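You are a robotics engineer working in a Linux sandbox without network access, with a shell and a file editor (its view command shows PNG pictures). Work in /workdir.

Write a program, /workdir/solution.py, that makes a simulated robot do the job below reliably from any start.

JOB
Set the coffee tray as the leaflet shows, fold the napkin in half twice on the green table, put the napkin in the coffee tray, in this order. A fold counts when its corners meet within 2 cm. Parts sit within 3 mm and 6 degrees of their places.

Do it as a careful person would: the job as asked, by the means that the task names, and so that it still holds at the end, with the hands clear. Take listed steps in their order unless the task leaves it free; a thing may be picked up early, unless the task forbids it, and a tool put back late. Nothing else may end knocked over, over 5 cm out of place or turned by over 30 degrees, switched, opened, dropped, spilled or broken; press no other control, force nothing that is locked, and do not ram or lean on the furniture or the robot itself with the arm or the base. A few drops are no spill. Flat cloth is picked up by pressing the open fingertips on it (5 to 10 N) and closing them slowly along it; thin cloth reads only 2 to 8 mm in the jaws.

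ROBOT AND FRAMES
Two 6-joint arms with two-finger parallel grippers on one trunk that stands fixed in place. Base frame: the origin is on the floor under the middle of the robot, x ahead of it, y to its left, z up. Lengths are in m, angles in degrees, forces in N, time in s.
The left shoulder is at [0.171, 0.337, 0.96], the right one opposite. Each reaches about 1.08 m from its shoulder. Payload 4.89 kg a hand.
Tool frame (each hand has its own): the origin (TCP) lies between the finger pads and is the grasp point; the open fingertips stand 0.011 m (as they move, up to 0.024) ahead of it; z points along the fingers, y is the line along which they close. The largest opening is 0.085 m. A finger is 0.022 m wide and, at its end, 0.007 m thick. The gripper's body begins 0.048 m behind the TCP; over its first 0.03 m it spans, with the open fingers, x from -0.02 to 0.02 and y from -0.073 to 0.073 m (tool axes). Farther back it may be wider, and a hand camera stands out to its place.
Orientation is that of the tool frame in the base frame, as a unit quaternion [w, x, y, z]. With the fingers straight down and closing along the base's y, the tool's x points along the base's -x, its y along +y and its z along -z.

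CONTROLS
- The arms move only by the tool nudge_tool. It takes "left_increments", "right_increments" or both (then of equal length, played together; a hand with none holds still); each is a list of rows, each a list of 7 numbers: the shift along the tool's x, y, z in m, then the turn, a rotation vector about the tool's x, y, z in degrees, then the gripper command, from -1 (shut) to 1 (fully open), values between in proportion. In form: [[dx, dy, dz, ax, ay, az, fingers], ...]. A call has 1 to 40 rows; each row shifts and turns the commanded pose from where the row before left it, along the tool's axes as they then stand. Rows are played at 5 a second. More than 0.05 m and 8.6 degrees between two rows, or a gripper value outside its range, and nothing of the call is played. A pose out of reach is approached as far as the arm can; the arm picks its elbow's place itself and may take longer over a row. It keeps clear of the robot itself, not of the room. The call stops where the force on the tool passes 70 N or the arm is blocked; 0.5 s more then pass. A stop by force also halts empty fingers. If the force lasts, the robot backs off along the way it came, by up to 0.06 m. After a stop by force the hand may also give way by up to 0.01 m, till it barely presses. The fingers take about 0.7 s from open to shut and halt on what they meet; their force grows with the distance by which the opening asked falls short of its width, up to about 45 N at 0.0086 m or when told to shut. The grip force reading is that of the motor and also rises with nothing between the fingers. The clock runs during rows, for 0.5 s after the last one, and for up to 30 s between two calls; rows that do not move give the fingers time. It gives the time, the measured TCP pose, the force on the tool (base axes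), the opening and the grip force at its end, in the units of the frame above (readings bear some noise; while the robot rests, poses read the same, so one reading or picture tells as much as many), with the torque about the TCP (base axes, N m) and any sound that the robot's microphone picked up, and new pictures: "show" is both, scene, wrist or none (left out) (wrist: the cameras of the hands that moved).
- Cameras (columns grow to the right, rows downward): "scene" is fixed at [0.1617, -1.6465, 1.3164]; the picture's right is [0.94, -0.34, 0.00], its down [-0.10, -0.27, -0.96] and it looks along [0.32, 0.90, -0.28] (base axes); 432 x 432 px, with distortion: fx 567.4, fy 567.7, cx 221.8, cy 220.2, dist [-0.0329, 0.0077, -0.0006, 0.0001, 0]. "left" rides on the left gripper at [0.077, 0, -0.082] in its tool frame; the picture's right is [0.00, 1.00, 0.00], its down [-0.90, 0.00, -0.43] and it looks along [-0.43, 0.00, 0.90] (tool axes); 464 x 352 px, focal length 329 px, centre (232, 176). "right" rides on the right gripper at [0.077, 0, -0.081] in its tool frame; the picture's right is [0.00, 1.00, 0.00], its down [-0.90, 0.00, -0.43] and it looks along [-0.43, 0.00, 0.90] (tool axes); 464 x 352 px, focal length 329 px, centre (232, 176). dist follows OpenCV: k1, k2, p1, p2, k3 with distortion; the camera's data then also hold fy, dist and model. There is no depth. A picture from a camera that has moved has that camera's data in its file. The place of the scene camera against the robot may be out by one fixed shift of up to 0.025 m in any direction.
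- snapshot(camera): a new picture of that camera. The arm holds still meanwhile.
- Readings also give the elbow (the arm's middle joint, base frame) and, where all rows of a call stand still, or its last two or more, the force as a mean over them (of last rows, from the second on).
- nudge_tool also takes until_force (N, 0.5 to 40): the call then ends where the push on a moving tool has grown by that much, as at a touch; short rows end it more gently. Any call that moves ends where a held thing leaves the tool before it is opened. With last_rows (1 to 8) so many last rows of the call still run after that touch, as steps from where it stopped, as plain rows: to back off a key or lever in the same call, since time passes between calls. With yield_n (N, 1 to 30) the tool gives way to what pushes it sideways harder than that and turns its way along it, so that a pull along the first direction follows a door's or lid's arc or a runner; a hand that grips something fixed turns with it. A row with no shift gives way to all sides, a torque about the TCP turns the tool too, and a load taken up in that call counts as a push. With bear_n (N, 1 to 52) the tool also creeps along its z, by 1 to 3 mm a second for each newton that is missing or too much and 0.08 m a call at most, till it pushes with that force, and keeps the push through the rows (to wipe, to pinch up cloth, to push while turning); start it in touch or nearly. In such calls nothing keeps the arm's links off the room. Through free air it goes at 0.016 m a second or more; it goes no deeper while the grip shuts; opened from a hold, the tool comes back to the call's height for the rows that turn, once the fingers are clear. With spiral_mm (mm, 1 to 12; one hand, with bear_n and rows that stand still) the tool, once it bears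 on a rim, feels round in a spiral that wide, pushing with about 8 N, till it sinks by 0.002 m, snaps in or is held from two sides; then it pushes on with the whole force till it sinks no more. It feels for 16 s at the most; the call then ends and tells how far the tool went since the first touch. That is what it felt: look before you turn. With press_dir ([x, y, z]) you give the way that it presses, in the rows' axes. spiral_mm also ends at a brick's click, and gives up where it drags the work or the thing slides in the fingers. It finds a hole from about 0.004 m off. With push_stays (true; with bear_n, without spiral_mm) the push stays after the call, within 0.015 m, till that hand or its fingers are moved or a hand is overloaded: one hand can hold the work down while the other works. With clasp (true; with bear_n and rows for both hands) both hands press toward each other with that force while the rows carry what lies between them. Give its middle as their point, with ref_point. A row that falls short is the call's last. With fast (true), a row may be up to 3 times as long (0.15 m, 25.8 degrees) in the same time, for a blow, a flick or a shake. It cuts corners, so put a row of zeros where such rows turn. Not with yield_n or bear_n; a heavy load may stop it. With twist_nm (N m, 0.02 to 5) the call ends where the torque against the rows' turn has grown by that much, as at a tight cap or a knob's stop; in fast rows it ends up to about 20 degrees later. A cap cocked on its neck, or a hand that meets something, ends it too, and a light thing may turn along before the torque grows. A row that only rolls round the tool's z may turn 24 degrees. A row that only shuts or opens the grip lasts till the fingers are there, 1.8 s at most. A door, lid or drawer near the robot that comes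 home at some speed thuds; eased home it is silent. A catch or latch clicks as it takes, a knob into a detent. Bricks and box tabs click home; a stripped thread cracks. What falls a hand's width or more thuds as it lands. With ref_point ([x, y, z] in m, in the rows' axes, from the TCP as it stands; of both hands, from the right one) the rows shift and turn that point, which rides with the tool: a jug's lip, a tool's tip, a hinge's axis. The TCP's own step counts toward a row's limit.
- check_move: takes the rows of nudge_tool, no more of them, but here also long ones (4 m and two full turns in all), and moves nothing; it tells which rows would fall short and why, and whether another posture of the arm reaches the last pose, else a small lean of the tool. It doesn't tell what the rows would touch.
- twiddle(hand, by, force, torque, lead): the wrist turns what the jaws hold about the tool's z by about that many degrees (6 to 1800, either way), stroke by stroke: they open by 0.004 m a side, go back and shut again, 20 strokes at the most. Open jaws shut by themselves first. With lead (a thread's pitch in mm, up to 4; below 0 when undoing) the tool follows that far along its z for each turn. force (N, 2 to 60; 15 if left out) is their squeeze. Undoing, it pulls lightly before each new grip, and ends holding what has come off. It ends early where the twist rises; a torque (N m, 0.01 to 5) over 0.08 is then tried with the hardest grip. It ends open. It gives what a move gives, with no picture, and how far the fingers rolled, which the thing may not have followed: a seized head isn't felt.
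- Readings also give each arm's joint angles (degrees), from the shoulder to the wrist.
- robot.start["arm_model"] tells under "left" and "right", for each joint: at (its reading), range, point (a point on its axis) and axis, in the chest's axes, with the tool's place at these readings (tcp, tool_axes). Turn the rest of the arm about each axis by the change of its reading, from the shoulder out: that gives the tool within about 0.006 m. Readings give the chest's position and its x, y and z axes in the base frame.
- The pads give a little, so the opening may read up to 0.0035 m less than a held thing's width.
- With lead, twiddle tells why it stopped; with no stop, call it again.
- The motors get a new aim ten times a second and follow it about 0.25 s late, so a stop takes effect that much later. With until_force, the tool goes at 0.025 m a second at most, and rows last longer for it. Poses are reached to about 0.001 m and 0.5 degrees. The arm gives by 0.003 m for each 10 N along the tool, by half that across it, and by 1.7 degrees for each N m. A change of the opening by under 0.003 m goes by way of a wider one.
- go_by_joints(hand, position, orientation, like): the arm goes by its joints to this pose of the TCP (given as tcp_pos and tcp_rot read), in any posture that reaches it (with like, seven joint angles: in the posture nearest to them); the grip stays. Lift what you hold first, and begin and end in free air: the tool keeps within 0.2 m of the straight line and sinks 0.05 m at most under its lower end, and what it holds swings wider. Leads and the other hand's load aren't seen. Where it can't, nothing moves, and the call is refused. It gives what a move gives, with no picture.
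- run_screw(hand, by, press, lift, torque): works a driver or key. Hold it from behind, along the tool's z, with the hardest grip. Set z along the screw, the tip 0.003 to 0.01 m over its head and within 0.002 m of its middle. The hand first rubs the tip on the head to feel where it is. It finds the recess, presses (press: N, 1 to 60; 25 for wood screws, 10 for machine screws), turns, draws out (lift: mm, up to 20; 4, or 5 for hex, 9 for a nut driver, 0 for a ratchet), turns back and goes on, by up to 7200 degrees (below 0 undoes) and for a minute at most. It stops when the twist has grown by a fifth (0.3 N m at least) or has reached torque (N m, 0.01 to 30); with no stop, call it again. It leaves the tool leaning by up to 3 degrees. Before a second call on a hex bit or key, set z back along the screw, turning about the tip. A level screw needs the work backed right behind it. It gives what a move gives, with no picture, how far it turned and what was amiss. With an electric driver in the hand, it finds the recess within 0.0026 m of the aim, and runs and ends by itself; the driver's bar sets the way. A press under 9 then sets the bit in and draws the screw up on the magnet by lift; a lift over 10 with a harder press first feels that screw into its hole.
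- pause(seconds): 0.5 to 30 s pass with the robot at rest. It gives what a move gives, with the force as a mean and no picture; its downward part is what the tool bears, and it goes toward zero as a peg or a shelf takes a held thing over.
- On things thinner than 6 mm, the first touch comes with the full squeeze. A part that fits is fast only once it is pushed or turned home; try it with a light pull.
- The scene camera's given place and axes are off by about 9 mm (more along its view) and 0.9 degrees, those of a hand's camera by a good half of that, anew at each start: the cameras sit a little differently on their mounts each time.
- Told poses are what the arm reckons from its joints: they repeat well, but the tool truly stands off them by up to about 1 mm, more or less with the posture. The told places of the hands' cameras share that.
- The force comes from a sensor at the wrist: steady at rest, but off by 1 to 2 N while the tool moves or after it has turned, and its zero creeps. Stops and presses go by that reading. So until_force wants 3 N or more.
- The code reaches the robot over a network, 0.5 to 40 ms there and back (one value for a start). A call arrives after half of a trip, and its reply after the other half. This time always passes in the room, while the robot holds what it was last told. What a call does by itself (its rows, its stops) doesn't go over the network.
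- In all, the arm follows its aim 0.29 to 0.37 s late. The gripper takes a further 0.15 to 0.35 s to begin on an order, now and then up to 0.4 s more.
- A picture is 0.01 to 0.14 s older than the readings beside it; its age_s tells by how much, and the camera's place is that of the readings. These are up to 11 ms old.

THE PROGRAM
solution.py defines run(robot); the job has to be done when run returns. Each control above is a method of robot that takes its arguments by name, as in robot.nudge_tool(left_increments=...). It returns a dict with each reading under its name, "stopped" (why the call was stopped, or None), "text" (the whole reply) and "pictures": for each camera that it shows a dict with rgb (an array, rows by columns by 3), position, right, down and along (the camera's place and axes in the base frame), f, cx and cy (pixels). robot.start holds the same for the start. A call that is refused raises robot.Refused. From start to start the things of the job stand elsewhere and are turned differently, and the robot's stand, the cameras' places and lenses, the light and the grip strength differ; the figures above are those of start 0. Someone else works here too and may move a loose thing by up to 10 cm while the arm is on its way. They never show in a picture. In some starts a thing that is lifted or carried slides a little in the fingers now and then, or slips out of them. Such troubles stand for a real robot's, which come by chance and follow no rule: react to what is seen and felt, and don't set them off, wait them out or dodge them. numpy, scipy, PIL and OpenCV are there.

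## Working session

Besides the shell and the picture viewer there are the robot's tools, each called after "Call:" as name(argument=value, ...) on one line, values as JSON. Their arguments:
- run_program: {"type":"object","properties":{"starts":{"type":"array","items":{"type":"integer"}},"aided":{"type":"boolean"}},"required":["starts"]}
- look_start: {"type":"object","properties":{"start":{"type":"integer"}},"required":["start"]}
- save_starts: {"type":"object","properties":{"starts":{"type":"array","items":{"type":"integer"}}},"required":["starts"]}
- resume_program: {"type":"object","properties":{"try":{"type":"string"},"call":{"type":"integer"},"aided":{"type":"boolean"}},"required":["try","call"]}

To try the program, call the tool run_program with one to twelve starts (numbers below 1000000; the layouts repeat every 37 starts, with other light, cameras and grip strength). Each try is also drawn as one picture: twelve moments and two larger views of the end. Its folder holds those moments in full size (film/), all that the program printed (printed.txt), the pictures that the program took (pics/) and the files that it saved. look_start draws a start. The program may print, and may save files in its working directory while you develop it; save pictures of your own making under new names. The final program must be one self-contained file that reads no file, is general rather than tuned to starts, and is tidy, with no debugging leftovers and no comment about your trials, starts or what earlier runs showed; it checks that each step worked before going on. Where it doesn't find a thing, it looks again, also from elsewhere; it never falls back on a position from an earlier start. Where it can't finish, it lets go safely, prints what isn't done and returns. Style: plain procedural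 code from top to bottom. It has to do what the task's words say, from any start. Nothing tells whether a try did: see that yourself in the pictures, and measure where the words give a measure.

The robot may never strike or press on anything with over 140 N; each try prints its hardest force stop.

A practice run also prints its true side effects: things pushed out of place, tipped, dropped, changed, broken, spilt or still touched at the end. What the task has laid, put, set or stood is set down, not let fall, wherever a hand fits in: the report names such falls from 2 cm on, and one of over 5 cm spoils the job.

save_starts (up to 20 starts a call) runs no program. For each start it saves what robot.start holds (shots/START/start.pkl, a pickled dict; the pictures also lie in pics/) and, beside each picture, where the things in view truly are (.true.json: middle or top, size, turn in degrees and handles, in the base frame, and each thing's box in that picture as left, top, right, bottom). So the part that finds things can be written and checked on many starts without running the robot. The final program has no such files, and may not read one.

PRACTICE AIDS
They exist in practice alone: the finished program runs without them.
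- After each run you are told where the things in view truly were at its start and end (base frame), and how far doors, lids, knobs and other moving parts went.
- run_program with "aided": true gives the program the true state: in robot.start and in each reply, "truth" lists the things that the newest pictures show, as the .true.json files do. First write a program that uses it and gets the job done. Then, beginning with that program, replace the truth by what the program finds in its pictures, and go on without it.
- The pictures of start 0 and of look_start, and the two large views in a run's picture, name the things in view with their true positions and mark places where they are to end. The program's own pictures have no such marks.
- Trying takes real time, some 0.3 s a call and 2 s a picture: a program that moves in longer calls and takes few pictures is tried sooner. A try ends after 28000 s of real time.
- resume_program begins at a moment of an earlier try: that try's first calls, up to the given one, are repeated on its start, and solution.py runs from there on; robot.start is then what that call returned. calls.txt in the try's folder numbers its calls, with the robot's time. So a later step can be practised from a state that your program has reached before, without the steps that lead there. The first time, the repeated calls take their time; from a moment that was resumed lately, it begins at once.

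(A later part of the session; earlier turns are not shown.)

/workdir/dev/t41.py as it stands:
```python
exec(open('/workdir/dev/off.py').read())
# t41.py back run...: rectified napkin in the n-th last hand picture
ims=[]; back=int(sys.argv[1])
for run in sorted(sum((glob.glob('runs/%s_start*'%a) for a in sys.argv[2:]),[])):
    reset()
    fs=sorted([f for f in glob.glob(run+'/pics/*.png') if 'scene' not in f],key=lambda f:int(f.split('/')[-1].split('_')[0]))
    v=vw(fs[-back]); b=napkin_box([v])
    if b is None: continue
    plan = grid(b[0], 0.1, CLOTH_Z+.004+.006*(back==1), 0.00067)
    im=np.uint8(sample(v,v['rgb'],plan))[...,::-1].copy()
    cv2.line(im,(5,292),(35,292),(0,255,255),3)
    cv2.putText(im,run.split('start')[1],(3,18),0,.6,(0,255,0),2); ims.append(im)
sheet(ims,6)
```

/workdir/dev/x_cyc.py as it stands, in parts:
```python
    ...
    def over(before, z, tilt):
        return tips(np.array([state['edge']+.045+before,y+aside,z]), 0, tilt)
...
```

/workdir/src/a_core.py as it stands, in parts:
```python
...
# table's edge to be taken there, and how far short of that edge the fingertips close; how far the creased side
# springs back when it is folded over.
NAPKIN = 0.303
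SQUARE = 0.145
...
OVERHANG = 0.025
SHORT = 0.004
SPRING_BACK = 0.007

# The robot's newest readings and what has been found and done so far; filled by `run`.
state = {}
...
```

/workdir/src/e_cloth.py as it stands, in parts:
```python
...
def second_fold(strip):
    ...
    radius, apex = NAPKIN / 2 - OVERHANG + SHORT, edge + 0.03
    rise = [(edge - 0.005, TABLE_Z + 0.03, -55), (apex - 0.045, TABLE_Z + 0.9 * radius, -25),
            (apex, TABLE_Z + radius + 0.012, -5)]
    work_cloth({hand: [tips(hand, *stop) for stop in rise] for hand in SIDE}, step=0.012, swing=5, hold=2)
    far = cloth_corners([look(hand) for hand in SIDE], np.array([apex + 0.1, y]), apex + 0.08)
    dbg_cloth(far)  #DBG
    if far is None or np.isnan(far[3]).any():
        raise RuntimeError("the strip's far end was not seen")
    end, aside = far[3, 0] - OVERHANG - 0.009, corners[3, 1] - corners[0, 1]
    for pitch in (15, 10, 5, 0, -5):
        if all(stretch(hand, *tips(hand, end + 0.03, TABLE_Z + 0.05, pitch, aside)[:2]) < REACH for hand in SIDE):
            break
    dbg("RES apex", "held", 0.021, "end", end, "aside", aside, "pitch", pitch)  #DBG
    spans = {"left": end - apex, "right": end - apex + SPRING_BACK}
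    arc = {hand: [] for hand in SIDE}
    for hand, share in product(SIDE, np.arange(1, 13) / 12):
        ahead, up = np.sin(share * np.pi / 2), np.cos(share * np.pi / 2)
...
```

View /workdir/dev/m.png

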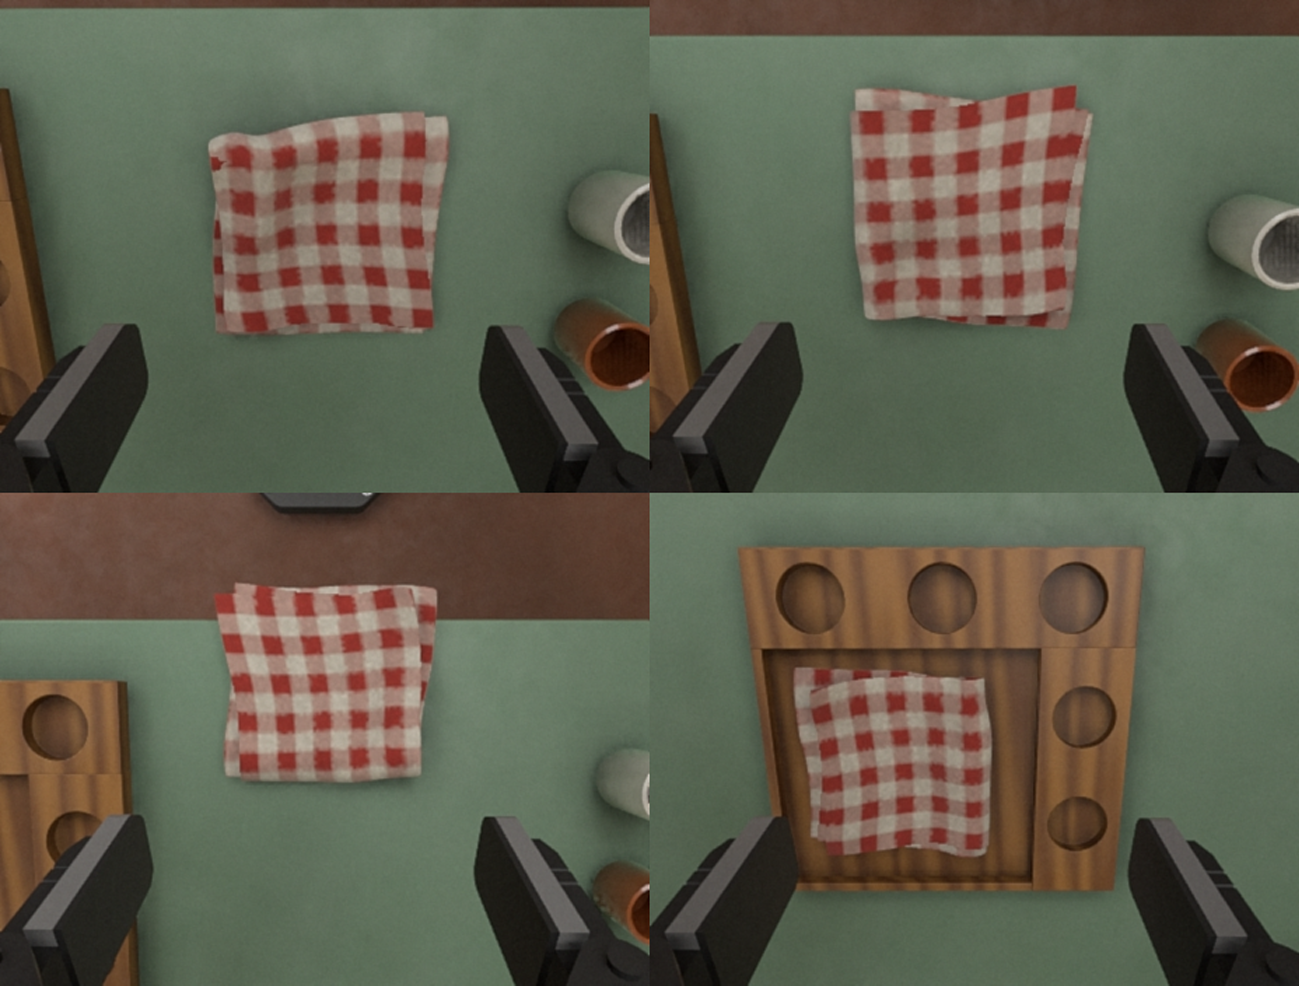

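```bash
cd /workdir; for r in runs/054_* runs/049_start4 runs/049_start22 runs/049_start20; do echo "== $r"; grep -B8 "RES pinch" $r/log.txt | grep bear_n | sed 's/\[[0-9. -]*\] -> \[[^]]*\]//' | tail -2; grep -B2 "RES clamp" $r/log.txt | grep "#" | sed 's/\[[0-9. -]*\] -> \[[^]]*\]//';  grep -A2 "RES apex" $r/log.txt | grep "#" | sed 's/\[[0-9. -]*\] -> \[[^]]*\]//'; done
```

```text
== runs/054_start13
  #48 79.9 left  [-2.0, 0.3, 11.5] 0.0019 19.8 {'bear_n': 11.7}
  #49 84.5 right  [1.8, 2.0, 6.6] 0.0019 19.9 {'bear_n': 6.1}
  #77 148.1 left  [2.2, 2.1, -0.2] 0.0023 20.5 
  #77 148.1 right  [-0.1, -0.6, 2.4] 0.0027 8.3 
  #113 218.8 right  [0.2, 2.7, 1.7] 0.0802 0.1 
  #114 224.2 right  [0.1, 2.7, 5.1] 0.003 20.3 
  #81 156.0 left  [0.7, 0.4, 0.1] 0.0023 20.0 
  #81 156.0 right  [-0.9, 0.5, 0.6] 0.0023 7.1 
== runs/054_start17
  #41 71.8 left  [1.6, -0.9, 6.2] 0.002 42.2 {'bear_n': 7.1}
  #42 85.9 right  [0.8, -0.2, 6.3] 0.002 42.7 {'bear_n': 5.2}
  #69 155.4 left  [1.9, -0.4, 3.6] 0.002 41.6 
  #69 155.4 right  [-1.5, -1.4, 3.7] 0.002 41.8 
  #100 224.7 right  [1.5, 0.4, 0.1] 0.0799 0.1 
  #101 230.1 right  [3.2, 0.4, 4.8] 0.0032 41.7 
  #73 163.3 left  [-2.0, 1.6, 1.3] 0.002 41.9 
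  #73 163.3 right  [-1.7, 0.4, 3.1] 0.002 42.0 
== runs/054_start2
  #41 75.6 left  [-3.1, -3.5, 13.2] 0.0019 32.2 {'bear_n': 11.7}
  #42 80.6 right  [2.4, -0.3, 5.7] 0.0019 31.2 {'bear_n': 6.1}
  #70 146.7 left  [-1.1, 2.0, -2.8] 0.0026 31.9 
  #70 146.7 right  [-1.8, -0.4, 6.6] 0.0029 6.3 
  #99 209.3 right  [3.1, 3.5, 0.7] 0.08 0.1 
  #100 214.8 right  [3.6, 4.3, 4.8] 0.0032 31.7 
  #74 154.8 left  [0.9, 1.8, -4.0] 0.0019 31.9 
  #74 154.8 right  [-3.1, 1.1, 1.1] 0.0026 5.5 
== runs/054_start22
  #41 71.2 left  [1.2, 1.0, 8.8] 0.0024 6.4 {'bear_n': 9.0}
  #42 79.0 right  [0.8, -1.5, 2.8] 0.0024 4.7 {'bear_n': 3.1}
  #68 143.2 left  [0.7, -2.3, -0.5] 0.002 33.5 
  #68 143.2 right  [-2.8, 3.5, 3.5] 0.0024 33.7 
  #98 206.6 right  [1.2, -0.1, -3.3] 0.0809 0.1 
  #99 212.1 right  [2.3, 0.4, 1.1] 0.0031 33.8 
  #72 151.3 left  [-1.6, -2.1, 0.7] 0.002 33.5 
  #72 151.3 right  [-1.0, 1.8, 3.0] 0.002 33.7 
== runs/054_start28
  #41 71.5 left  [-0.6, -4.0, 7.4] 0.0019 22.9 {'bear_n': 8.0}
  #42 80.7 right  [-4.6, -1.5, 5.1] 0.004 3.1 {'bear_n': 5.7}
  #68 144.5 left  [0.5, 2.7, 4.2] 0.0025 22.9 
  #68 144.5 right  [8.0, 0.8, 0.7] 0.0025 22.7 
  #97 205.4 right  [-1.5, -4.5, -0.4] 0.0803 0.0 
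  #98 210.9 right  [-1.8, -4.1, 2.8] 0.0031 23.0 
  #72 152.5 left  [0.6, 2.4, 0.3] 0.0019 22.5 
  #72 152.5 right  [4.0, 0.6, 2.0] 0.0019 23.0 
== runs/054_start34
  #43 73.1 left  [-0.5, -2.5, 8.4] 0.0021 22.6 {'bear_n': 8.5}
  #44 76.0 right  [-1.0, 0.9, 8.2] 0.0021 23.1 {'bear_n': 9.4}
  #70 140.8 left  [2.7, 2.2, 6.4] 0.0023 23.2 
  #70 140.8 right  [0.9, 3.3, -2.3] 0.0023 23.1 
  #99 202.8 right  [-1.3, 0.6, 1.3] 0.0804 0.0 
  #100 208.3 right  [-1.9, -0.4, 5.5] 0.0036 23.0 
  #74 148.9 left  [-3.0, 2.1, 0.9] 0.0023 22.8 
  #74 148.9 right  [0.6, 0.3, -4.8] 0.0021 22.7 
== runs/054_start4
  #43 82.2 left  [2.4, -2.0, 5.4] 0.0023 4.4 {'bear_n': 5.8}
  #44 89.3 right  [2.8, -0.1, 0.6] 0.002 36.1 {'bear_n': 1.0}
  #70 155.1 left  [-0.8, 1.4, 5.7] 0.002 36.7 
  #70 155.1 right  [-1.7, 1.2, 9.1] 0.0026 15.9 
  #99 218.2 right  [-2.1, -0.3, -2.9] 0.0805 0.1 
  #100 223.7 right  [-1.6, -0.3, 1.7] 0.0033 30.5 
  #74 163.3 left  [-1.2, 1.6, 1.6] 0.002 36.7 
  #74 163.3 right  [-3.9, 1.2, 7.1] 0.0023 13.7 
== runs/054_start7
  #41 80.9 left  [-1.2, -1.7, 10.7] 0.0019 42.3 {'bear_n': 10.0}
  #42 94.4 right  [1.9, -1.6, 4.6] 0.0019 42.7 {'bear_n': 4.9}
  #70 161.0 left  [3.2, 0.5, 3.8] 0.0019 42.8 
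  #70 161.0 right  [-1.7, 0.1, 7.4] 0.0027 15.2 
  #99 222.9 right  [1.6, 0.3, 0.1] 0.0805 0.1 
  #100 228.4 right  [2.8, -0.4, 5.3] 0.0032 43.1 
  #74 169.2 left  [0.4, 1.6, -1.7] 0.0019 43.0 
  #74 169.2 right  [-3.1, 1.2, -0.2] 0.0024 12.9 
== runs/049_start4
  #42 73.7 left  [2.5, -0.7, 2.5] 0.0017 36.7 {'bear_n': 3.25}
  #42 73.7 right  [2.7, -0.5, 4.8] 0.0033 4.9 {'bear_n': 3.25}
  #68 140.5 left  [-0.7, 1.5, 6.3] 0.0023 36.8 
  #68 140.5 right  [-1.5, 0.8, 9.4] 0.0023 36.6 
  #95 202.7 right  [-2.0, -0.1, -2.6] 0.0799 0.0 
  #96 208.2 right  [-1.5, -0.4, 0.4] 0.0033 15.9 
  #72 148.9 left  [0.3, 1.2, 4.8] 0.0023 36.6 
  #72 148.9 right  [-4.3, 0.9, 9.5] 0.002 37.1 
== runs/049_start22
  #40 74.2 left  [1.4, 1.7, 5.9] 0.002 33.5 {'bear_n': 6.35}
  #40 74.2 right  [-0.3, -1.8, 6.7] 0.002 33.8 {'bear_n': 6.35}
  #66 138.6 left  [1.2, -2.0, 0.1] 0.002 34.1 
  #66 138.6 right  [-2.3, 3.6, 3.3] 0.0024 33.9 
  #93 198.0 right  [1.2, 0.2, -3.5] 0.0802 0.1 
  #94 203.5 right  [1.8, -0.1, 1.3] 0.0031 33.9 
  #70 146.7 left  [-1.4, -3.5, 0.4] 0.002 33.5 
  #70 146.7 right  [-0.9, 2.1, 3.4] 0.002 33.4 
== runs/049_start20
  #42 77.8 left  [1.4, -2.5, 4.0] 0.002 33.2 {'bear_n': 5.2}
  #42 77.8 right  [-0.1, -0.1, 5.2] 0.002 32.7 {'bear_n': 5.2}
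  #68 141.6 left  [-2.3, 2.3, 7.6] 0.002 32.6 
  #68 141.6 right  [-0.6, -0.4, 1.4] 0.0023 32.8 
  #96 201.1 right  [-0.9, 2.2, 2.5] 0.0812 0.0 
  #97 206.6 right  [-0.3, 1.8, 7.1] 0.0032 33.3 
  #72 149.6 left  [-1.8, 2.7, 6.3] 0.002 32.3 
  #72 149.6 right  [-0.5, 2.2, -1.8] 0.002 33.1 
```

```bash
cd /workdir; python dev/t41.py 5 054 049; python - <<'E'
import cv2
print(cv2.imread('/workdir/dev/m.png').shape)
E
```

```text
(1200, 1800, 3)
```

View /workdir/dev/m.png

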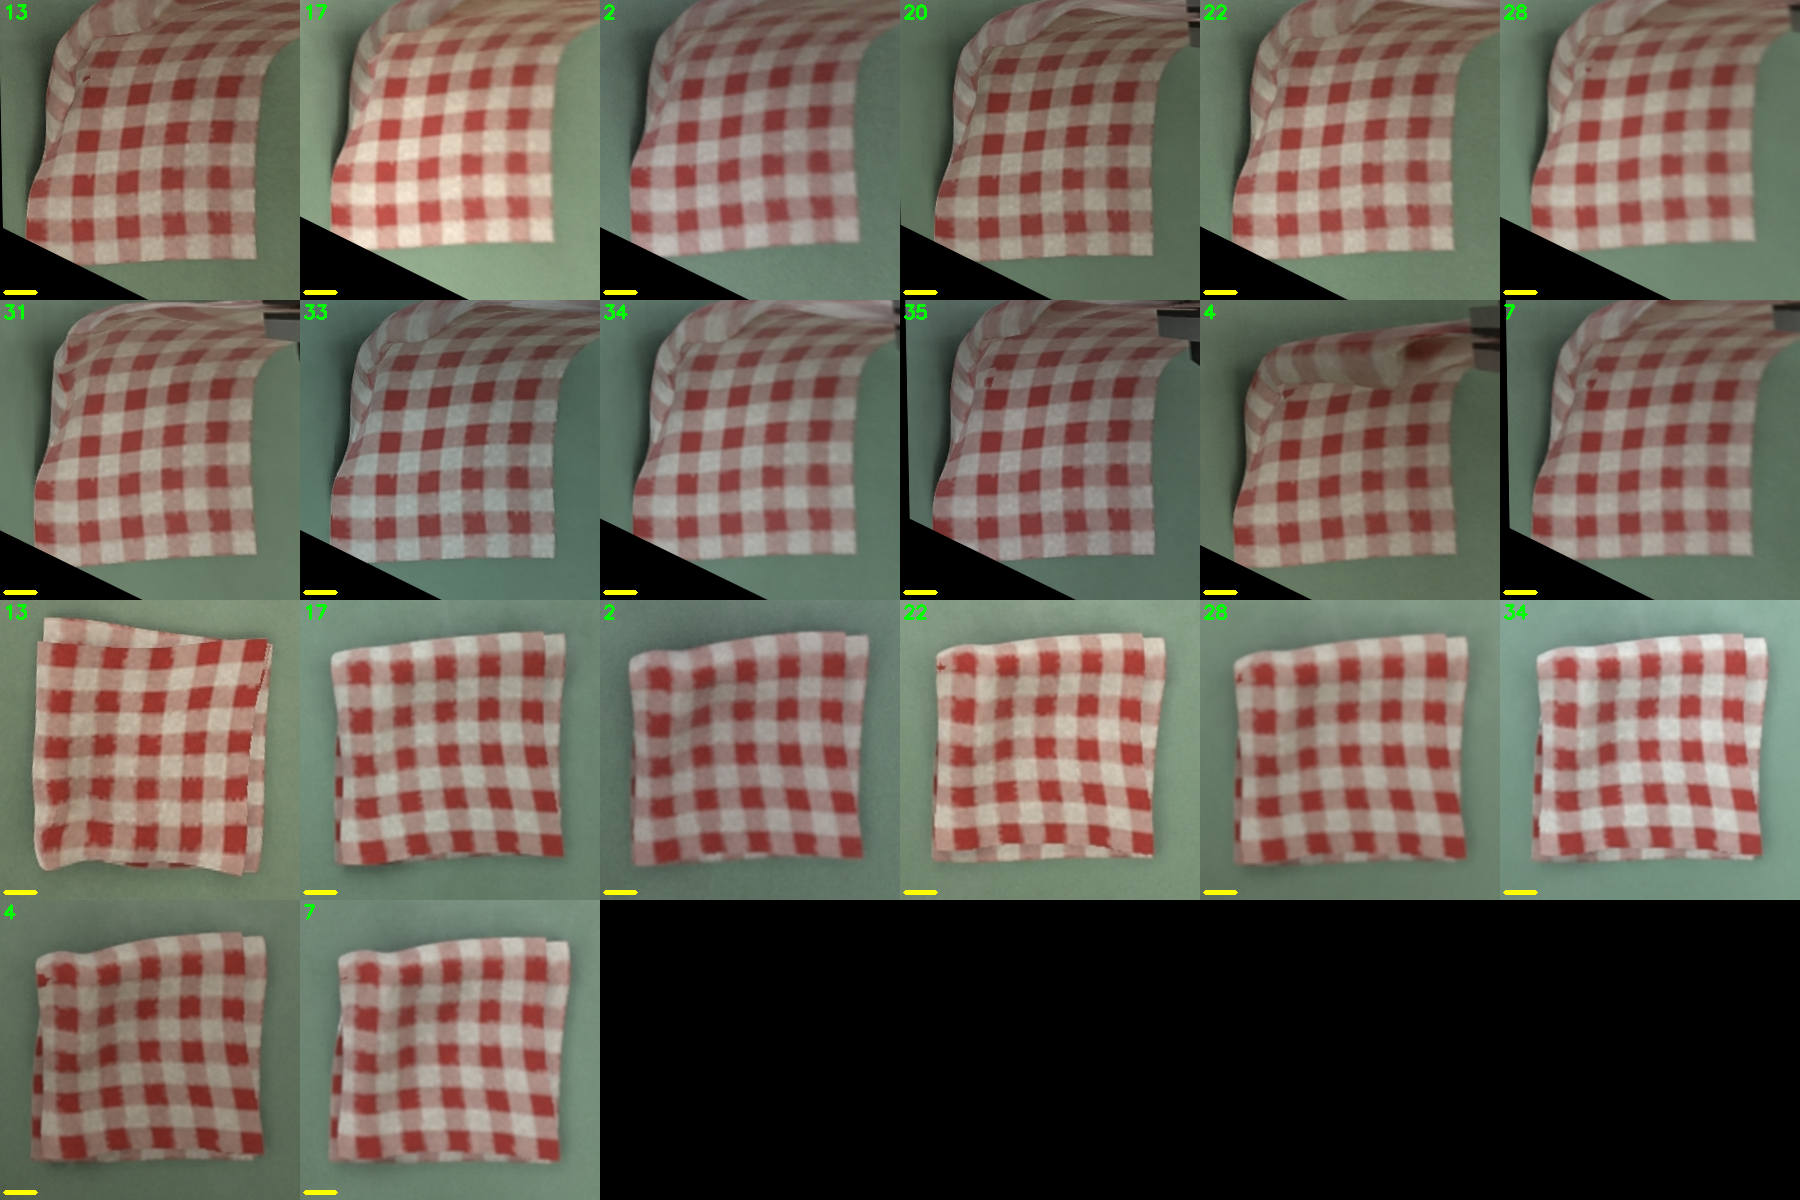

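```bash
cd /workdir; cat > dev/t51.py <<'E'
import glob,sys,re,numpy as np
A=np.array; F=[];T=[]
for r in sorted(sum((glob.glob('runs/%s_start*'%a) for a in sys.argv[1:]),[])):
    L=[l for l in open(r+'/log.txt') if l.startswith('RES')]
    i=[k for k,l in enumerate(L) if 'apex' in l]; j=[l for l in L if 'RES in tray' in l]
    if not i or not j: print(r,'--'); continue
    c=A(eval(L[i[0]+1].split('true')[1])[0])[:,:2]; t=A(eval(re.search(r'\[\[.*\]\]',j[0]).group()))[:,:2]
    t=np.column_stack([-t[:,1],t[:,0]])
    F.append(c-c[1]); T.append(t-t[1]); print(r,(c-c[1])[[0,3,2]].tolist(),'|',(t-t[1])[[0,3,2]].tolist(),j[0].split()[-2:])
print(np.median(F,0)[[0,3,2]].tolist(),np.median(T,0)[[0,3,2]].tolist())
E
python dev/t51.py 049 054
```

```text
runs/049_start13 [[5, 5], [7, 2], [5, 1]] | [[-2, 9], [1, 5], [2, 1]] ['9', '0.766']
runs/049_start17 [[4, 6], [4, 3], [4, 2]] | [[-6, 9], [-2, 3], [0, 0]] ['11', '0.768']
runs/049_start2 [[4, 5], [5, 1], [3, 0]] | [[-3, 9], [1, 4], [1, 2]] ['10', '0.769']
runs/049_start20 [[1, 6], [1, 3], [6, 1]] | [[-7, 8], [-7, 6], [3, 2]] ['12', '0.772']
runs/049_start22 [[0, 3], [1, 0], [4, 1]] | [[-7, 4], [-6, 3], [1, 1]] ['9', '0.765']
runs/049_start28 [[2, 6], [4, 0], [5, 1]] | [[-6, 8], [-3, 3], [2, 1]] ['11', '0.767']
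runs/049_start31 [[0, 7], [1, -3], [3, 1]] | [[-8, 8], [-6, 0], [2, 1]] ['12', '0.767']
runs/049_start33 [[4, 3], [5, -2], [5, 0]] | [[-5, 4], [-3, 0], [1, 0]] ['7', '0.767']
runs/049_start34 [[3, 5], [4, 1], [5, 0]] | [[-5, 6], [-3, 3], [2, 1]] ['9', '0.766']
runs/049_start35 [[2, 7], [4, 2], [6, 1]] | [[-6, 9], [-2, 3], [2, 1]] ['11', '0.768']
runs/049_start4 [[19, 1], [16, 0], [9, 3]] | [[11, 2], [10, 2], [6, 2]] ['11', '0.778']
runs/049_start7 [[2, 8], [3, 4], [5, 0]] | [[-5, 10], [-4, 8], [2, 2]] ['11', '0.765']
runs/054_start13 [[1, 5], [3, 1], [5, 2]] | [[-6, 7], [-4, 3], [3, 2]] ['10', '0.77']
runs/054_start17 [[5, 4], [5, 1], [5, 1]] | [[-4, 7], [-1, 3], [2, 1]] ['8', '0.768']
runs/054_start2 [[6, 3], [7, -1], [5, 1]] | [[-2, 5], [2, 1], [2, 1]] ['6', '0.765']
runs/054_start22 [[2, 1], [3, -3], [5, 1]] | [[-5, 3], [-4, 1], [3, 1]] ['8', '0.766']
runs/054_start28 [[2, 6], [3, 1], [4, 1]] | [[-5, 7], [-3, 3], [1, 0]] ['9', '0.766']
runs/054_start34 [[1, 6], [2, 1], [5, 0]] | [[-6, 9], [-4, 5], [1, 3]] ['11', '0.767']
runs/054_start4 [[1, 8], [3, 3], [6, 1]] | [[-11, 19], [-4, 4], [2, 2]] ['22', '0.769']
runs/054_start7 [[3, 6], [4, 3], [6, 0]] | [[-5, 8], [-3, 6], [2, 2]] ['10', '0.765']
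[[2.0, 5.5], [4.0, 1.0], [5.0, 1.0]] [[-5.0, 8.0], [-3.0, 3.0], [2.0, 1.0]]
```

```bash
cd /workdir; python - <<'E'
p='src/e_cloth.py'; s=open(p).read()
s=s.replace("end, aside = far[3, 0] - OVERHANG - 0.009, corners[3, 1] - corners[0, 1]","end, aside = far[3, 0] - OVERHANG - 0.008, corners[3, 1] - corners[0, 1] - CREEP")
open(p,'w').write(s)
p='src/a_core.py'; s=open(p).read()
s=s.replace("""# springs back when it is folded over.
""","""# springs back when it is folded over, and how far the top layer creeps outward as it settles.
""")
s=s.replace("SPRING_BACK = 0.007\n","SPRING_BACK = 0.007\nCREEP = 0.004\n")
open(p,'w').write(s)
E
python dev/build.py; awk 'length>120' solution.py; grep -n "dbg\|DBG" solution.py; python -m pyflakes solution.py 2>&1 | head; cp solution.py dev/solution_055.py; rm -rf src_055; cp -r src src_055
```

```text
1515 lines
python3.13: No module named pyflakes
```

Call:
run_program(starts=[164,165,167,169,170,172,173,185,189,191,196,198])

```text
start 164: the program ran to its end; ended at 595 s after 283 calls; force stops 0; side effects: none; picture: runs/055_start164/film.png
truly, at the start (base frame, m): coffee beaker middle [0.671, 0.115, 0.768], turned -148.0 degrees; coffee beaker middle [0.768, 0.236, 0.768], turned -69.0 degrees; coffee beaker middle [0.833, 0.432, 0.768], turned 7.0 degrees; sugar pot middle [0.941, 0.336, 0.763], turned 56.0 degrees; sugar pot lid middle [0.676, 0.401, 0.755], turned -100.0 degrees; milk carafe middle [0.867, 0.164, 0.783], turned 28.0 degrees; napkin middle [0.764, -0.097, 0.74], its own corners [[0.629, 0.079, 0.741], [0.59, -0.221, 0.741], [0.89, -0.266, 0.741], [0.929, 0.034, 0.741]], 100% lying open; green table top [0.935, -0.12, 0.74], turned -90.0 degrees; coffee tray top [0.791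, -0.461, 0.746], turned -90.0 degrees; coffee tray middle [0.76, -0.43, 0.749], turned -90.0 degrees
truly, at the end (base frame, m): coffee beaker middle [0.658, -0.335, 0.774], turned 179.0 degrees; coffee beaker middle [0.656, -0.43, 0.774], turned -113.0 degrees; coffee beaker middle [0.656, -0.525, 0.774], turned -74.0 degrees; sugar pot middle [0.836, -0.322, 0.769], turned 7.0 degrees; sugar pot lid middle [0.836, -0.322, 0.8], turned -154.0 degrees; milk carafe middle [0.744, -0.322, 0.789], turned -8.0 degrees; napkin middle [0.788, -0.47, 0.749], its own corners [[0.864, -0.534, 0.749], [0.861, -0.538, 0.747], [0.862, -0.54, 0.748], [0.86, -0.537, 0.749]], 28% lying open; green table top [0.935, -0.12, 0.74], turned -90.0 degrees; coffee tray top [0.791, -0.461, 0.746], turned -90.0 degrees; coffee tray middle [0.76, -0.43, 0.749], turned -90.0 degrees
Done: the tray is set and the folded napkin lies in it.

start 165: the program ran to its end; ended at 742 s after 336 calls; force stops 0; side effects: none; picture: runs/055_start165/film.png
truly, at the start (base frame, m): coffee beaker middle [0.673, 0.361, 0.768], turned 173.0 degrees; coffee beaker middle [0.914, 0.311, 0.768], turned -24.0 degrees; coffee beaker middle [0.779, 0.413, 0.768], turned 6.0 degrees; sugar pot middle [0.791, 0.557, 0.763], turned -179.0 degrees; sugar pot lid middle [0.697, 0.588, 0.755], turned -37.0 degrees; milk carafe middle [0.781, 0.331, 0.783], turned 75.0 degrees; napkin middle [0.787, 0.087, 0.74], its own corners [[0.627, 0.241, 0.741], [0.633, -0.061, 0.741], [0.937, -0.061, 0.741], [0.931, 0.241, 0.741]], 100% lying open; green table top [0.935, 0.08, 0.74], turned -90.0 degrees; coffee tray top [0.791, -0.261, 0.746], turned -90.0 degrees; coffee tray middle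 [0.76, -0.23, 0.749], turned -90.0 degrees
truly, at the end (base frame, m): coffee beaker middle [0.652, -0.137, 0.774], turned 147.0 degrees; coffee beaker middle [0.653, -0.326, 0.774], turned -76.0 degrees; coffee beaker middle [0.651, -0.23, 0.774], turned -38.0 degrees; sugar pot middle [0.829, -0.122, 0.769], turned 156.0 degrees; sugar pot lid middle [0.829, -0.122, 0.8], turned -96.0 degrees; milk carafe middle [0.739, -0.122, 0.789], turned 98.0 degrees; napkin middle [0.787, -0.269, 0.75], its own corners [[0.862, -0.333, 0.749], [0.858, -0.337, 0.747], [0.86, -0.34, 0.748], [0.86, -0.337, 0.749]], 28% lying open; green table top [0.935, 0.08, 0.74], turned -90.0 degrees; coffee tray top [0.786, -0.262, 0.746], turned -90.0 degrees
Done: the tray is set and the folded napkin lies in it.

start 167: the program ran to its end; ended at 563 s after 248 calls; force stops 0; side effects: none; picture: runs/055_start167/film.png
truly, at the start (base frame, m): coffee beaker middle [0.806, 0.13, 0.768], turned -167.0 degrees; coffee beaker middle [0.689, 0.13, 0.768], turned -64.0 degrees; coffee beaker middle [0.595, 0.179, 0.768], turned 55.0 degrees; sugar pot middle [0.675, 0.327, 0.763], turned 98.0 degrees; sugar pot lid middle [0.864, 0.257, 0.755], turned -132.0 degrees; milk carafe middle [0.761, 0.239, 0.783], turned -170.0 degrees; napkin middle [0.816, -0.118, 0.74], its own corners [[0.654, 0.034, 0.741], [0.664, -0.268, 0.741], [0.968, -0.264, 0.741], [0.958, 0.038, 0.741]], 100% lying open; green table top [0.935, -0.12, 0.74], turned -90.0 degrees; coffee tray top [0.791, -0.461, 0.746], turned -90.0 degrees; coffee tray middle [0.76, -0.43, 0.749], turned -90.0 degrees
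truly, at the end (base frame, m): coffee beaker middle [0.651, -0.52, 0.774], turned 158.0 degrees; coffee beaker middle [0.653, -0.426, 0.774], turned -106.0 degrees; coffee beaker middle [0.655, -0.33, 0.774], turned 14.0 degrees; sugar pot middle [0.833, -0.321, 0.769], turned 52.0 degrees; sugar pot lid middle [0.833, -0.321, 0.8], turned -169.0 degrees; milk carafe middle [0.743, -0.32, 0.789], turned 153.0 degrees; napkin middle [0.787, -0.465, 0.749], its own corners [[0.862, -0.531, 0.749], [0.86, -0.532, 0.747], [0.86, -0.534, 0.748], [0.857, -0.534, 0.749]], 28% lying open; green table top [0.935, -0.12, 0.74], turned -90.0 degrees; coffee tray top [0.786, -0.459, 0.746], turned -91.0 degrees; coffee tray middle [0.756, -0.428, 0.749], turned -91.0 degrees
Done: the tray is set and the folded napkin lies in it.

start 169: the program ran to its end; ended at 675 s after 319 calls; force stops 0; side effects: none; picture: runs/055_start169/film.png
truly, at the start (base frame, m): coffee beaker middle [0.757, 0.416, 0.768], turned 123.0 degrees; coffee beaker middle [0.623, 0.264, 0.768], turned 176.0 degrees; coffee beaker middle [0.729, 0.527, 0.768], turned -159.0 degrees; sugar pot middle [0.875, 0.366, 0.763], turned 179.0 degrees; sugar pot lid middle [0.936, 0.513, 0.755], turned -81.0 degrees; milk carafe middle [0.766, 0.311, 0.783], turned 138.0 degrees; napkin middle [0.819, 0.059, 0.741], its own corners [[0.641, 0.19, 0.741], [0.688, -0.109, 0.741], [0.988, -0.066, 0.742], [0.942, 0.231, 0.741]], 100% lying open; green table top [0.935, 0.03, 0.74], turned -90.0 degrees; coffee tray top [0.791, -0.311, 0.746], turned -90.0 degrees; coffee tray middle [0.76, -0.28, 0.749], turned -90.0 degrees
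truly, at the end (base frame, m): coffee beaker middle [0.657, -0.286, 0.774], turned 78.0 degrees; coffee beaker middle [0.658, -0.191, 0.774], turned 149.0 degrees; coffee beaker middle [0.655, -0.381, 0.774], turned 128.0 degrees; sugar pot middle [0.836, -0.18, 0.769], turned 170.0 degrees; sugar pot lid middle [0.836, -0.181, 0.8], turned -99.0 degrees; milk carafe middle [0.747, -0.179, 0.789], turned 115.0 degrees; napkin middle [0.788, -0.328, 0.749], its own corners [[0.865, -0.395, 0.749], [0.86, -0.397, 0.747], [0.861, -0.398, 0.748], [0.857, -0.398, 0.749]], 28% lying open; green table top [0.935, 0.03, 0.74], turned -90.0 degrees; coffee tray top [0.79, -0.318, 0.746], turned -91.0 degrees
Done: the tray is set and the folded napkin lies in it.

start 170: the program ran to its end; ended at 684 s after 315 calls; force stops 0; side effects: none; picture: runs/055_start170/film.png
truly, at the start (base frame, m): coffee beaker middle [0.818, 0.241, 0.768], turned -110.0 degrees; coffee beaker middle [0.974, 0.391, 0.768], turned 144.0 degrees; coffee beaker middle [0.782, 0.48, 0.768], turned 55.0 degrees; sugar pot middle [0.676, 0.307, 0.763], turned 29.0 degrees; sugar pot lid middle [0.899, 0.313, 0.755], turned -98.0 degrees; milk carafe middle [0.772, 0.316, 0.783], turned -103.0 degrees; napkin middle [0.84, -0.005, 0.74], its own corners [[0.695, 0.163, 0.741], [0.673, -0.139, 0.741], [0.976, -0.166, 0.741], [0.997, 0.135, 0.741]], 100% lying open; green table top [0.935, -0.02, 0.74], turned -90.0 degrees; coffee tray top [0.791, -0.361, 0.746], turned -90.0 degrees; coffee tray middle [0.76, -0.33, 0.749], turned -90.0 degrees
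truly, at the end (base frame, m): coffee beaker middle [0.656, -0.238, 0.774], turned -153.0 degrees; coffee beaker middle [0.65, -0.428, 0.774], turned 74.0 degrees; coffee beaker middle [0.653, -0.333, 0.774], turned -24.0 degrees; sugar pot middle [0.834, -0.23, 0.769], turned -8.0 degrees; sugar pot lid middle [0.834, -0.23, 0.8], turned -129.0 degrees; milk carafe middle [0.743, -0.226, 0.789], turned -152.0 degrees; napkin middle [0.78, -0.378, 0.749], its own corners [[0.853, -0.446, 0.749], [0.854, -0.447, 0.747], [0.853, -0.448, 0.747], [0.848, -0.448, 0.748]], 27% lying open; green table top [0.935, -0.02, 0.74], turned -90.0 degrees; coffee tray top [0.786, -0.367, 0.746], turned -91.0 degrees
Done: the tray is set and the folded napkin lies in it.

start 172: the program ran to its end; ended at 596 s after 270 calls; force stops 0; side effects: none; picture: runs/055_start172/film.png
truly, at the start (base frame, m): coffee beaker middle [0.703, 0.21, 0.768], turned -99.0 degrees; coffee beaker middle [0.612, 0.177, 0.768], turned -71.0 degrees; coffee beaker middle [0.921, 0.213, 0.768], turned -67.0 degrees; sugar pot middle [0.639, 0.331, 0.763], turned -35.0 degrees; sugar pot lid middle [0.842, 0.396, 0.755], turned -87.0 degrees; milk carafe middle [0.694, 0.129, 0.783], turned 24.0 degrees; napkin middle [0.766, -0.105, 0.74], its own corners [[0.597, 0.039, 0.741], [0.622, -0.262, 0.741], [0.925, -0.244, 0.741], [0.9, 0.058, 0.741]], 100% lying open; green table top [0.935, -0.12, 0.74], turned -90.0 degrees; coffee tray top [0.791, -0.461, 0.746], turned -90.0 degrees; coffee tray middle [0.76, -0.43, 0.749], turned -90.0 degrees
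truly, at the end (base frame, m): coffee beaker middle [0.659, -0.431, 0.774], turned -144.0 degrees; coffee beaker middle [0.66, -0.336, 0.774], turned -111.0 degrees; coffee beaker middle [0.657, -0.526, 0.774], turned -128.0 degrees; sugar pot middle [0.838, -0.326, 0.769], turned -77.0 degrees; milk carafe middle [0.748, -0.324, 0.789], turned -9.0 degrees; napkin middle [0.785, -0.474, 0.75], its own corners [[0.858, -0.543, 0.75], [0.859, -0.54, 0.747], [0.86, -0.542, 0.748], [0.855, -0.542, 0.749]], 28% lying open; coffee tray top [0.792, -0.463, 0.746], turned -91.0 degrees; coffee tray middle [0.761, -0.432, 0.749], turned -91.0 degrees
Done: the tray is set and the folded napkin lies in it.

start 173: the program ran to its end; ended at 457 s after 222 calls; force stops 0; side effects: none; picture: runs/055_start173/film.png
truly, at the start (base frame, m): coffee beaker middle [0.589, 0.154, 0.768], turned 73.0 degrees; coffee beaker middle [0.684, 0.258, 0.768], turned 131.0 degrees; coffee beaker middle [0.693, 0.088, 0.768], turned 163.0 degrees; sugar pot middle [0.819, 0.086, 0.763], turned -6.0 degrees; sugar pot lid middle [0.699, 0.382, 0.755], turned 52.0 degrees; milk carafe middle [0.828, 0.21, 0.783], turned -56.0 degrees; napkin middle [0.79, -0.115, 0.74], its own corners [[0.63, 0.039, 0.741], [0.636, -0.264, 0.741], [0.94, -0.262, 0.741], [0.934, 0.04, 0.741]], 100% lying open; green table top [0.935, -0.12, 0.74], turned -90.0 degrees; coffee tray top [0.791, -0.461, 0.746], turned -90.0 degrees; coffee tray middle [0.76, -0.43, 0.749], turned -90.0 degrees
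truly, at the end (base frame, m): coffee beaker middle [0.647, -0.332, 0.774], turned 32.0 degrees; coffee beaker middle [0.684, 0.258, 0.768], turned 131.0 degrees; coffee beaker middle [0.647, -0.426, 0.777], turned 124.0 degrees; sugar pot middle [0.826, -0.323, 0.769], turned -36.0 degrees; sugar pot lid middle [0.826, -0.323, 0.8], turned -22.0 degrees; milk carafe middle [0.736, -0.322, 0.789], turned -83.0 degrees; napkin middle [0.79, -0.12, 0.74], its own corners [[0.624, 0.025, 0.741], [0.642, -0.272, 0.741], [0.945, -0.262, 0.741], [0.928, 0.04, 0.741]], 100% lying open; green table top [0.935, -0.12, 0.74], turned -90.0 degrees; coffee tray top [0.778, -0.461, 0.746], turned -91.0 degrees; coffee tray middle [0.748, -0.429, 0.749], turned -91.0 degrees
Stopped because a move was cut short: stopped in row 2 (right hand): the held thing left the tool; the commanded pose is now the measured one. Not done: set the coffee tray, fold the napkin twice, lay the napkin in the tray.

start 185: the program ran to its end; ended at 596 s after 287 calls; force stops 0; side effects: none; picture: runs/055_start185/film.png
truly, at the start (base frame, m): coffee beaker middle [0.754, 0.403, 0.768], turned 151.0 degrees; coffee beaker middle [0.666, 0.142, 0.768], turned -98.0 degrees; coffee beaker middle [0.693, 0.317, 0.768], turned -30.0 degrees; sugar pot middle [0.793, 0.215, 0.763], turned 142.0 degrees; sugar pot lid middle [0.85, 0.357, 0.755], turned -86.0 degrees; milk carafe middle [0.934, 0.223, 0.783], turned 125.0 degrees; napkin middle [0.831, -0.041, 0.74], its own corners [[0.65, 0.086, 0.741], [0.702, -0.211, 0.741], [1.002, -0.164, 0.741], [0.949, 0.134, 0.741]], 100% lying open; green table top [0.935, -0.07, 0.74], turned -90.0 degrees; coffee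 tray top [0.791, -0.411, 0.746], turned -90.0 degrees; coffee tray middle [0.76, -0.38, 0.749], turned -90.0 degrees
truly, at the end (base frame, m): coffee beaker middle [0.651, -0.471, 0.774], turned 74.0 degrees; coffee beaker middle [0.655, -0.282, 0.774], turned -129.0 degrees; coffee beaker middle [0.654, -0.376, 0.774], turned -76.0 degrees; sugar pot middle [0.833, -0.273, 0.769], turned 90.0 degrees; sugar pot lid middle [0.833, -0.273, 0.8], turned -134.0 degrees; milk carafe middle [0.743, -0.271, 0.789], turned 86.0 degrees; napkin middle [0.785, -0.416, 0.749], its own corners [[0.855, -0.483, 0.749], [0.857, -0.487, 0.747], [0.858, -0.489, 0.748], [0.851, -0.484, 0.749]], 28% lying open; green table top [0.935, -0.07, 0.74], turned -90.0 degrees; coffee tray top [0.786, -0.411, 0.746], turned -91.0 degrees; coffee tray middle [0.756, -0.379, 0.749], turned -91.0 degrees
Done: the tray is set and the folded napkin lies in it.

start 189: the program ran to its end; ended at 612 s after 277 calls; force stops 0; side effects: none; picture: runs/055_start189/film.png
truly, at the start (base frame, m): coffee beaker middle [0.879, 0.397, 0.768], turned 55.0 degrees; coffee beaker middle [0.665, 0.362, 0.768], turned -83.0 degrees; coffee beaker middle [0.697, 0.251, 0.768], turned -93.0 degrees; sugar pot middle [0.786, 0.253, 0.763], turned 154.0 degrees; sugar pot lid middle [0.724, 0.571, 0.755], turned 120.0 degrees; milk carafe middle [0.725, 0.436, 0.783], turned -12.0 degrees; napkin middle [0.768, 0.038, 0.74], its own corners [[0.599, 0.182, 0.741], [0.624, -0.12, 0.741], [0.927, -0.1, 0.741], [0.902, 0.201, 0.741]], 100% lying open; green table top [0.935, 0.03, 0.74], turned -90.0 degrees; coffee tray top [0.791, -0.311, 0.746], turned -90.0 degrees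; coffee tray middle [0.76, -0.28, 0.749], turned -90.0 degrees
truly, at the end (base frame, m): coffee beaker middle [0.653, -0.376, 0.774], turned -10.0 degrees; sugar pot middle [0.835, -0.176, 0.769], turned 127.0 degrees; sugar pot lid middle [0.835, -0.176, 0.8], turned 55.0 degrees; milk carafe middle [0.745, -0.174, 0.789], turned -64.0 degrees; napkin middle [0.784, -0.32, 0.751], its own corners [[0.859, -0.387, 0.749], [0.857, -0.383, 0.747], [0.859, -0.386, 0.748], [0.857, -0.387, 0.748]], 27% lying open
Done: the tray is set and the folded napkin lies in it.

start 191: the program ran to its end; ended at 606 s after 282 calls; force stops 0; side effects: none; picture: runs/055_start191/film.png
truly, at the start (base frame, m): coffee beaker middle [0.766, 0.453, 0.768], turned -93.0 degrees; coffee beaker middle [0.768, 0.21, 0.768], turned 80.0 degrees; coffee beaker middle [0.66, 0.215, 0.768], turned -172.0 degrees; sugar pot middle [0.944, 0.26, 0.763], turned -73.0 degrees; sugar pot lid middle [0.642, 0.415, 0.755], turned 172.0 degrees; milk carafe middle [0.821, 0.334, 0.783], turned 144.0 degrees; napkin middle [0.758, -0.018, 0.74], its own corners [[0.598, 0.136, 0.741], [0.604, -0.167, 0.741], [0.908, -0.166, 0.741], [0.902, 0.137, 0.741]], 100% lying open; green table top [0.935, -0.02, 0.74], turned -90.0 degrees; coffee tray top [0.791, -0.361, 0.746], turned -90.0 degrees; coffee tray middle [0.76, -0.33, 0.749], turned -90.0 degrees
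truly, at the end (base frame, m): coffee beaker middle [0.657, -0.426, 0.774], turned -166.0 degrees; coffee beaker middle [0.656, -0.33, 0.774], turned 48.0 degrees; coffee beaker middle [0.656, -0.236, 0.774], turned 159.0 degrees; sugar pot middle [0.835, -0.222, 0.769], turned -133.0 degrees; sugar pot lid middle [0.834, -0.221, 0.8], turned 112.0 degrees; milk carafe middle [0.744, -0.222, 0.789], turned 82.0 degrees; napkin middle [0.79, -0.368, 0.749], its own corners [[0.866, -0.433, 0.749], [0.864, -0.435, 0.747], [0.865, -0.437, 0.748], [0.862, -0.436, 0.749]], 27% lying open; green table top [0.935, -0.02, 0.74], turned -90.0 degrees; coffee tray top [0.791, -0.361, 0.746], turned -90.0 degrees
Done: the tray is set and the folded napkin lies in it.

start 196: the program ran to its end; ended at 611 s after 296 calls; force stops 0; side effects: none; picture: runs/055_start196/film.png
truly, at the start (base frame, m): coffee beaker middle [0.64, 0.257, 0.768], turned 98.0 degrees; coffee beaker middle [0.613, 0.377, 0.768], turned 143.0 degrees; coffee beaker middle [0.704, 0.511, 0.768], turned -69.0 degrees; sugar pot middle [0.798, 0.389, 0.763], turned -154.0 degrees; sugar pot lid middle [0.809, 0.523, 0.755], turned -113.0 degrees; milk carafe middle [0.743, 0.266, 0.783], turned 41.0 degrees; napkin middle [0.746, 0.03, 0.74], its own corners [[0.585, 0.182, 0.741], [0.594, -0.12, 0.741], [0.897, -0.116, 0.741], [0.888, 0.186, 0.741]], 100% lying open; green table top [0.935, 0.03, 0.74], turned -90.0 degrees; coffee tray top [0.791, -0.311, 0.746], turned -90.0 degrees; coffee tray middle [0.76, -0.28, 0.749], turned -90.0 degrees
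truly, at the end (base frame, m): coffee beaker middle [0.655, -0.186, 0.774], turned 70.0 degrees; coffee beaker middle [0.656, -0.28, 0.774], turned 101.0 degrees; coffee beaker middle [0.656, -0.376, 0.774], turned -141.0 degrees; sugar pot middle [0.834, -0.173, 0.769], turned 42.0 degrees; sugar pot lid middle [0.834, -0.173, 0.8], turned -129.0 degrees; milk carafe middle [0.744, -0.174, 0.789], turned 34.0 degrees; napkin middle [0.788, -0.318, 0.749], its own corners [[0.863, -0.381, 0.749], [0.862, -0.386, 0.747], [0.863, -0.388, 0.748], [0.859, -0.383, 0.749]], 28% lying open; green table top [0.935, 0.03, 0.74], turned -90.0 degrees; coffee tray top [0.79, -0.312, 0.746], turned -90.0 degrees
Done: the tray is set and the folded napkin lies in it.

start 198: the program ran to its end; ended at 660 s after 313 calls; force stops 0; side effects: none; picture: runs/055_start198/film.png
truly, at the start (base frame, m): coffee beaker middle [0.805, 0.554, 0.768], turned 17.0 degrees; coffee beaker middle [0.903, 0.3, 0.768], turned 43.0 degrees; coffee beaker middle [0.845, 0.413, 0.768], turned -146.0 degrees; sugar pot middle [0.923, 0.576, 0.763], turned -163.0 degrees; sugar pot lid middle [0.763, 0.245, 0.755], turned 52.0 degrees; milk carafe middle [0.99, 0.397, 0.783], turned -138.0 degrees; napkin middle [0.919, 0.057, 0.74], its own corners [[0.767, 0.219, 0.741], [0.758, -0.083, 0.741], [1.061, -0.098, 0.741], [1.071, 0.204, 0.741]], 100% lying open; green table top [1.035, 0.03, 0.74], turned -90.0 degrees; coffee tray top [0.891, -0.311, 0.746], turned -90.0 degrees; coffee tray middle [0.86, -0.28, 0.749], turned -90.0 degrees
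truly, at the end (base frame, m): coffee beaker middle [0.756, -0.38, 0.774], turned -51.0 degrees; coffee beaker middle [0.753, -0.19, 0.774], turned 8.0 degrees; coffee beaker middle [0.755, -0.284, 0.774], turned 164.0 degrees; sugar pot middle [0.932, -0.174, 0.769], turned 146.0 degrees; sugar pot lid middle [0.933, -0.175, 0.8], turned 25.0 degrees; milk carafe middle [0.841, -0.176, 0.789], turned -180.0 degrees; napkin middle [0.883, -0.322, 0.749], its own corners [[0.958, -0.391, 0.748], [0.957, -0.385, 0.747], [0.958, -0.387, 0.748], [0.951, -0.394, 0.748]], 27% lying open; green table top [1.035, 0.03, 0.74], turned -90.0 degrees; coffee tray top [0.889, -0.313, 0.746], turned -89.0 degrees
Done: the tray is set and the folded napkin lies in it.
```

```bash
cd /workdir; tail -45 runs/055_start173/calls.txt | tr '\n' ';'; ls runs/055_start173/pics | grep png | tail -22 | tr '\n' ' '; ls runs/055_start173
```

```text
178 372.6 s nudge_tool;179 372.6 s snapshot;180 374.8 s nudge_tool;181 377.6 s nudge_tool;182 378.9 s nudge_tool;183 380.8 s nudge_tool;184 380.8 s snapshot;185 384.7 s nudge_tool;186 384.7 s snapshot;187 386.2 s nudge_tool;188 389.9 s nudge_tool;189 392.6 s nudge_tool;190 394.4 s nudge_tool;191 394.5 s snapshot;192 397.1 s nudge_tool;193 399.3 s nudge_tool;194 400.8 s nudge_tool;195 402.3 s nudge_tool;196 404.0 s nudge_tool;197 404.0 s snapshot;198 406.9 s nudge_tool;199 406.9 s snapshot;200 408.9 s nudge_tool;201 412.6 s nudge_tool;202 415.7 s nudge_tool;203 417.6 s nudge_tool;204 417.6 s snapshot;205 422.3 s nudge_tool;206 422.3 s snapshot;207 426.4 s nudge_tool;208 426.4 s snapshot;209 428.6 s nudge_tool;210 437.9 s nudge_tool;211 440.4 s nudge_tool;212 441.9 s nudge_tool;213 443.6 s nudge_tool;214 445.1 s nudge_tool;215 445.1 s snapshot;216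 447.2 s nudge_tool;217 449.6 s nudge_tool;218 450.4 s nudge_tool;219 452.3 s nudge_tool;220 454.2 s nudge_tool;221 455.0 s nudge_tool;222 457.0 s nudge_tool;160_right.png 166_right.png 169_right.png 174_right.png 177_right.png 179_right.png 187_right.png 192_right.png 194_right.png 200_right.png 202_right.png 204_right.png 212_right.png 217_right.png 219_right.png 225_right.png 231_right.png 234_right.png 239_right.png 241_right.png 243_right.png 251_right.png calls.txt
film
film.png
pics
printed.txt
solution.py
```

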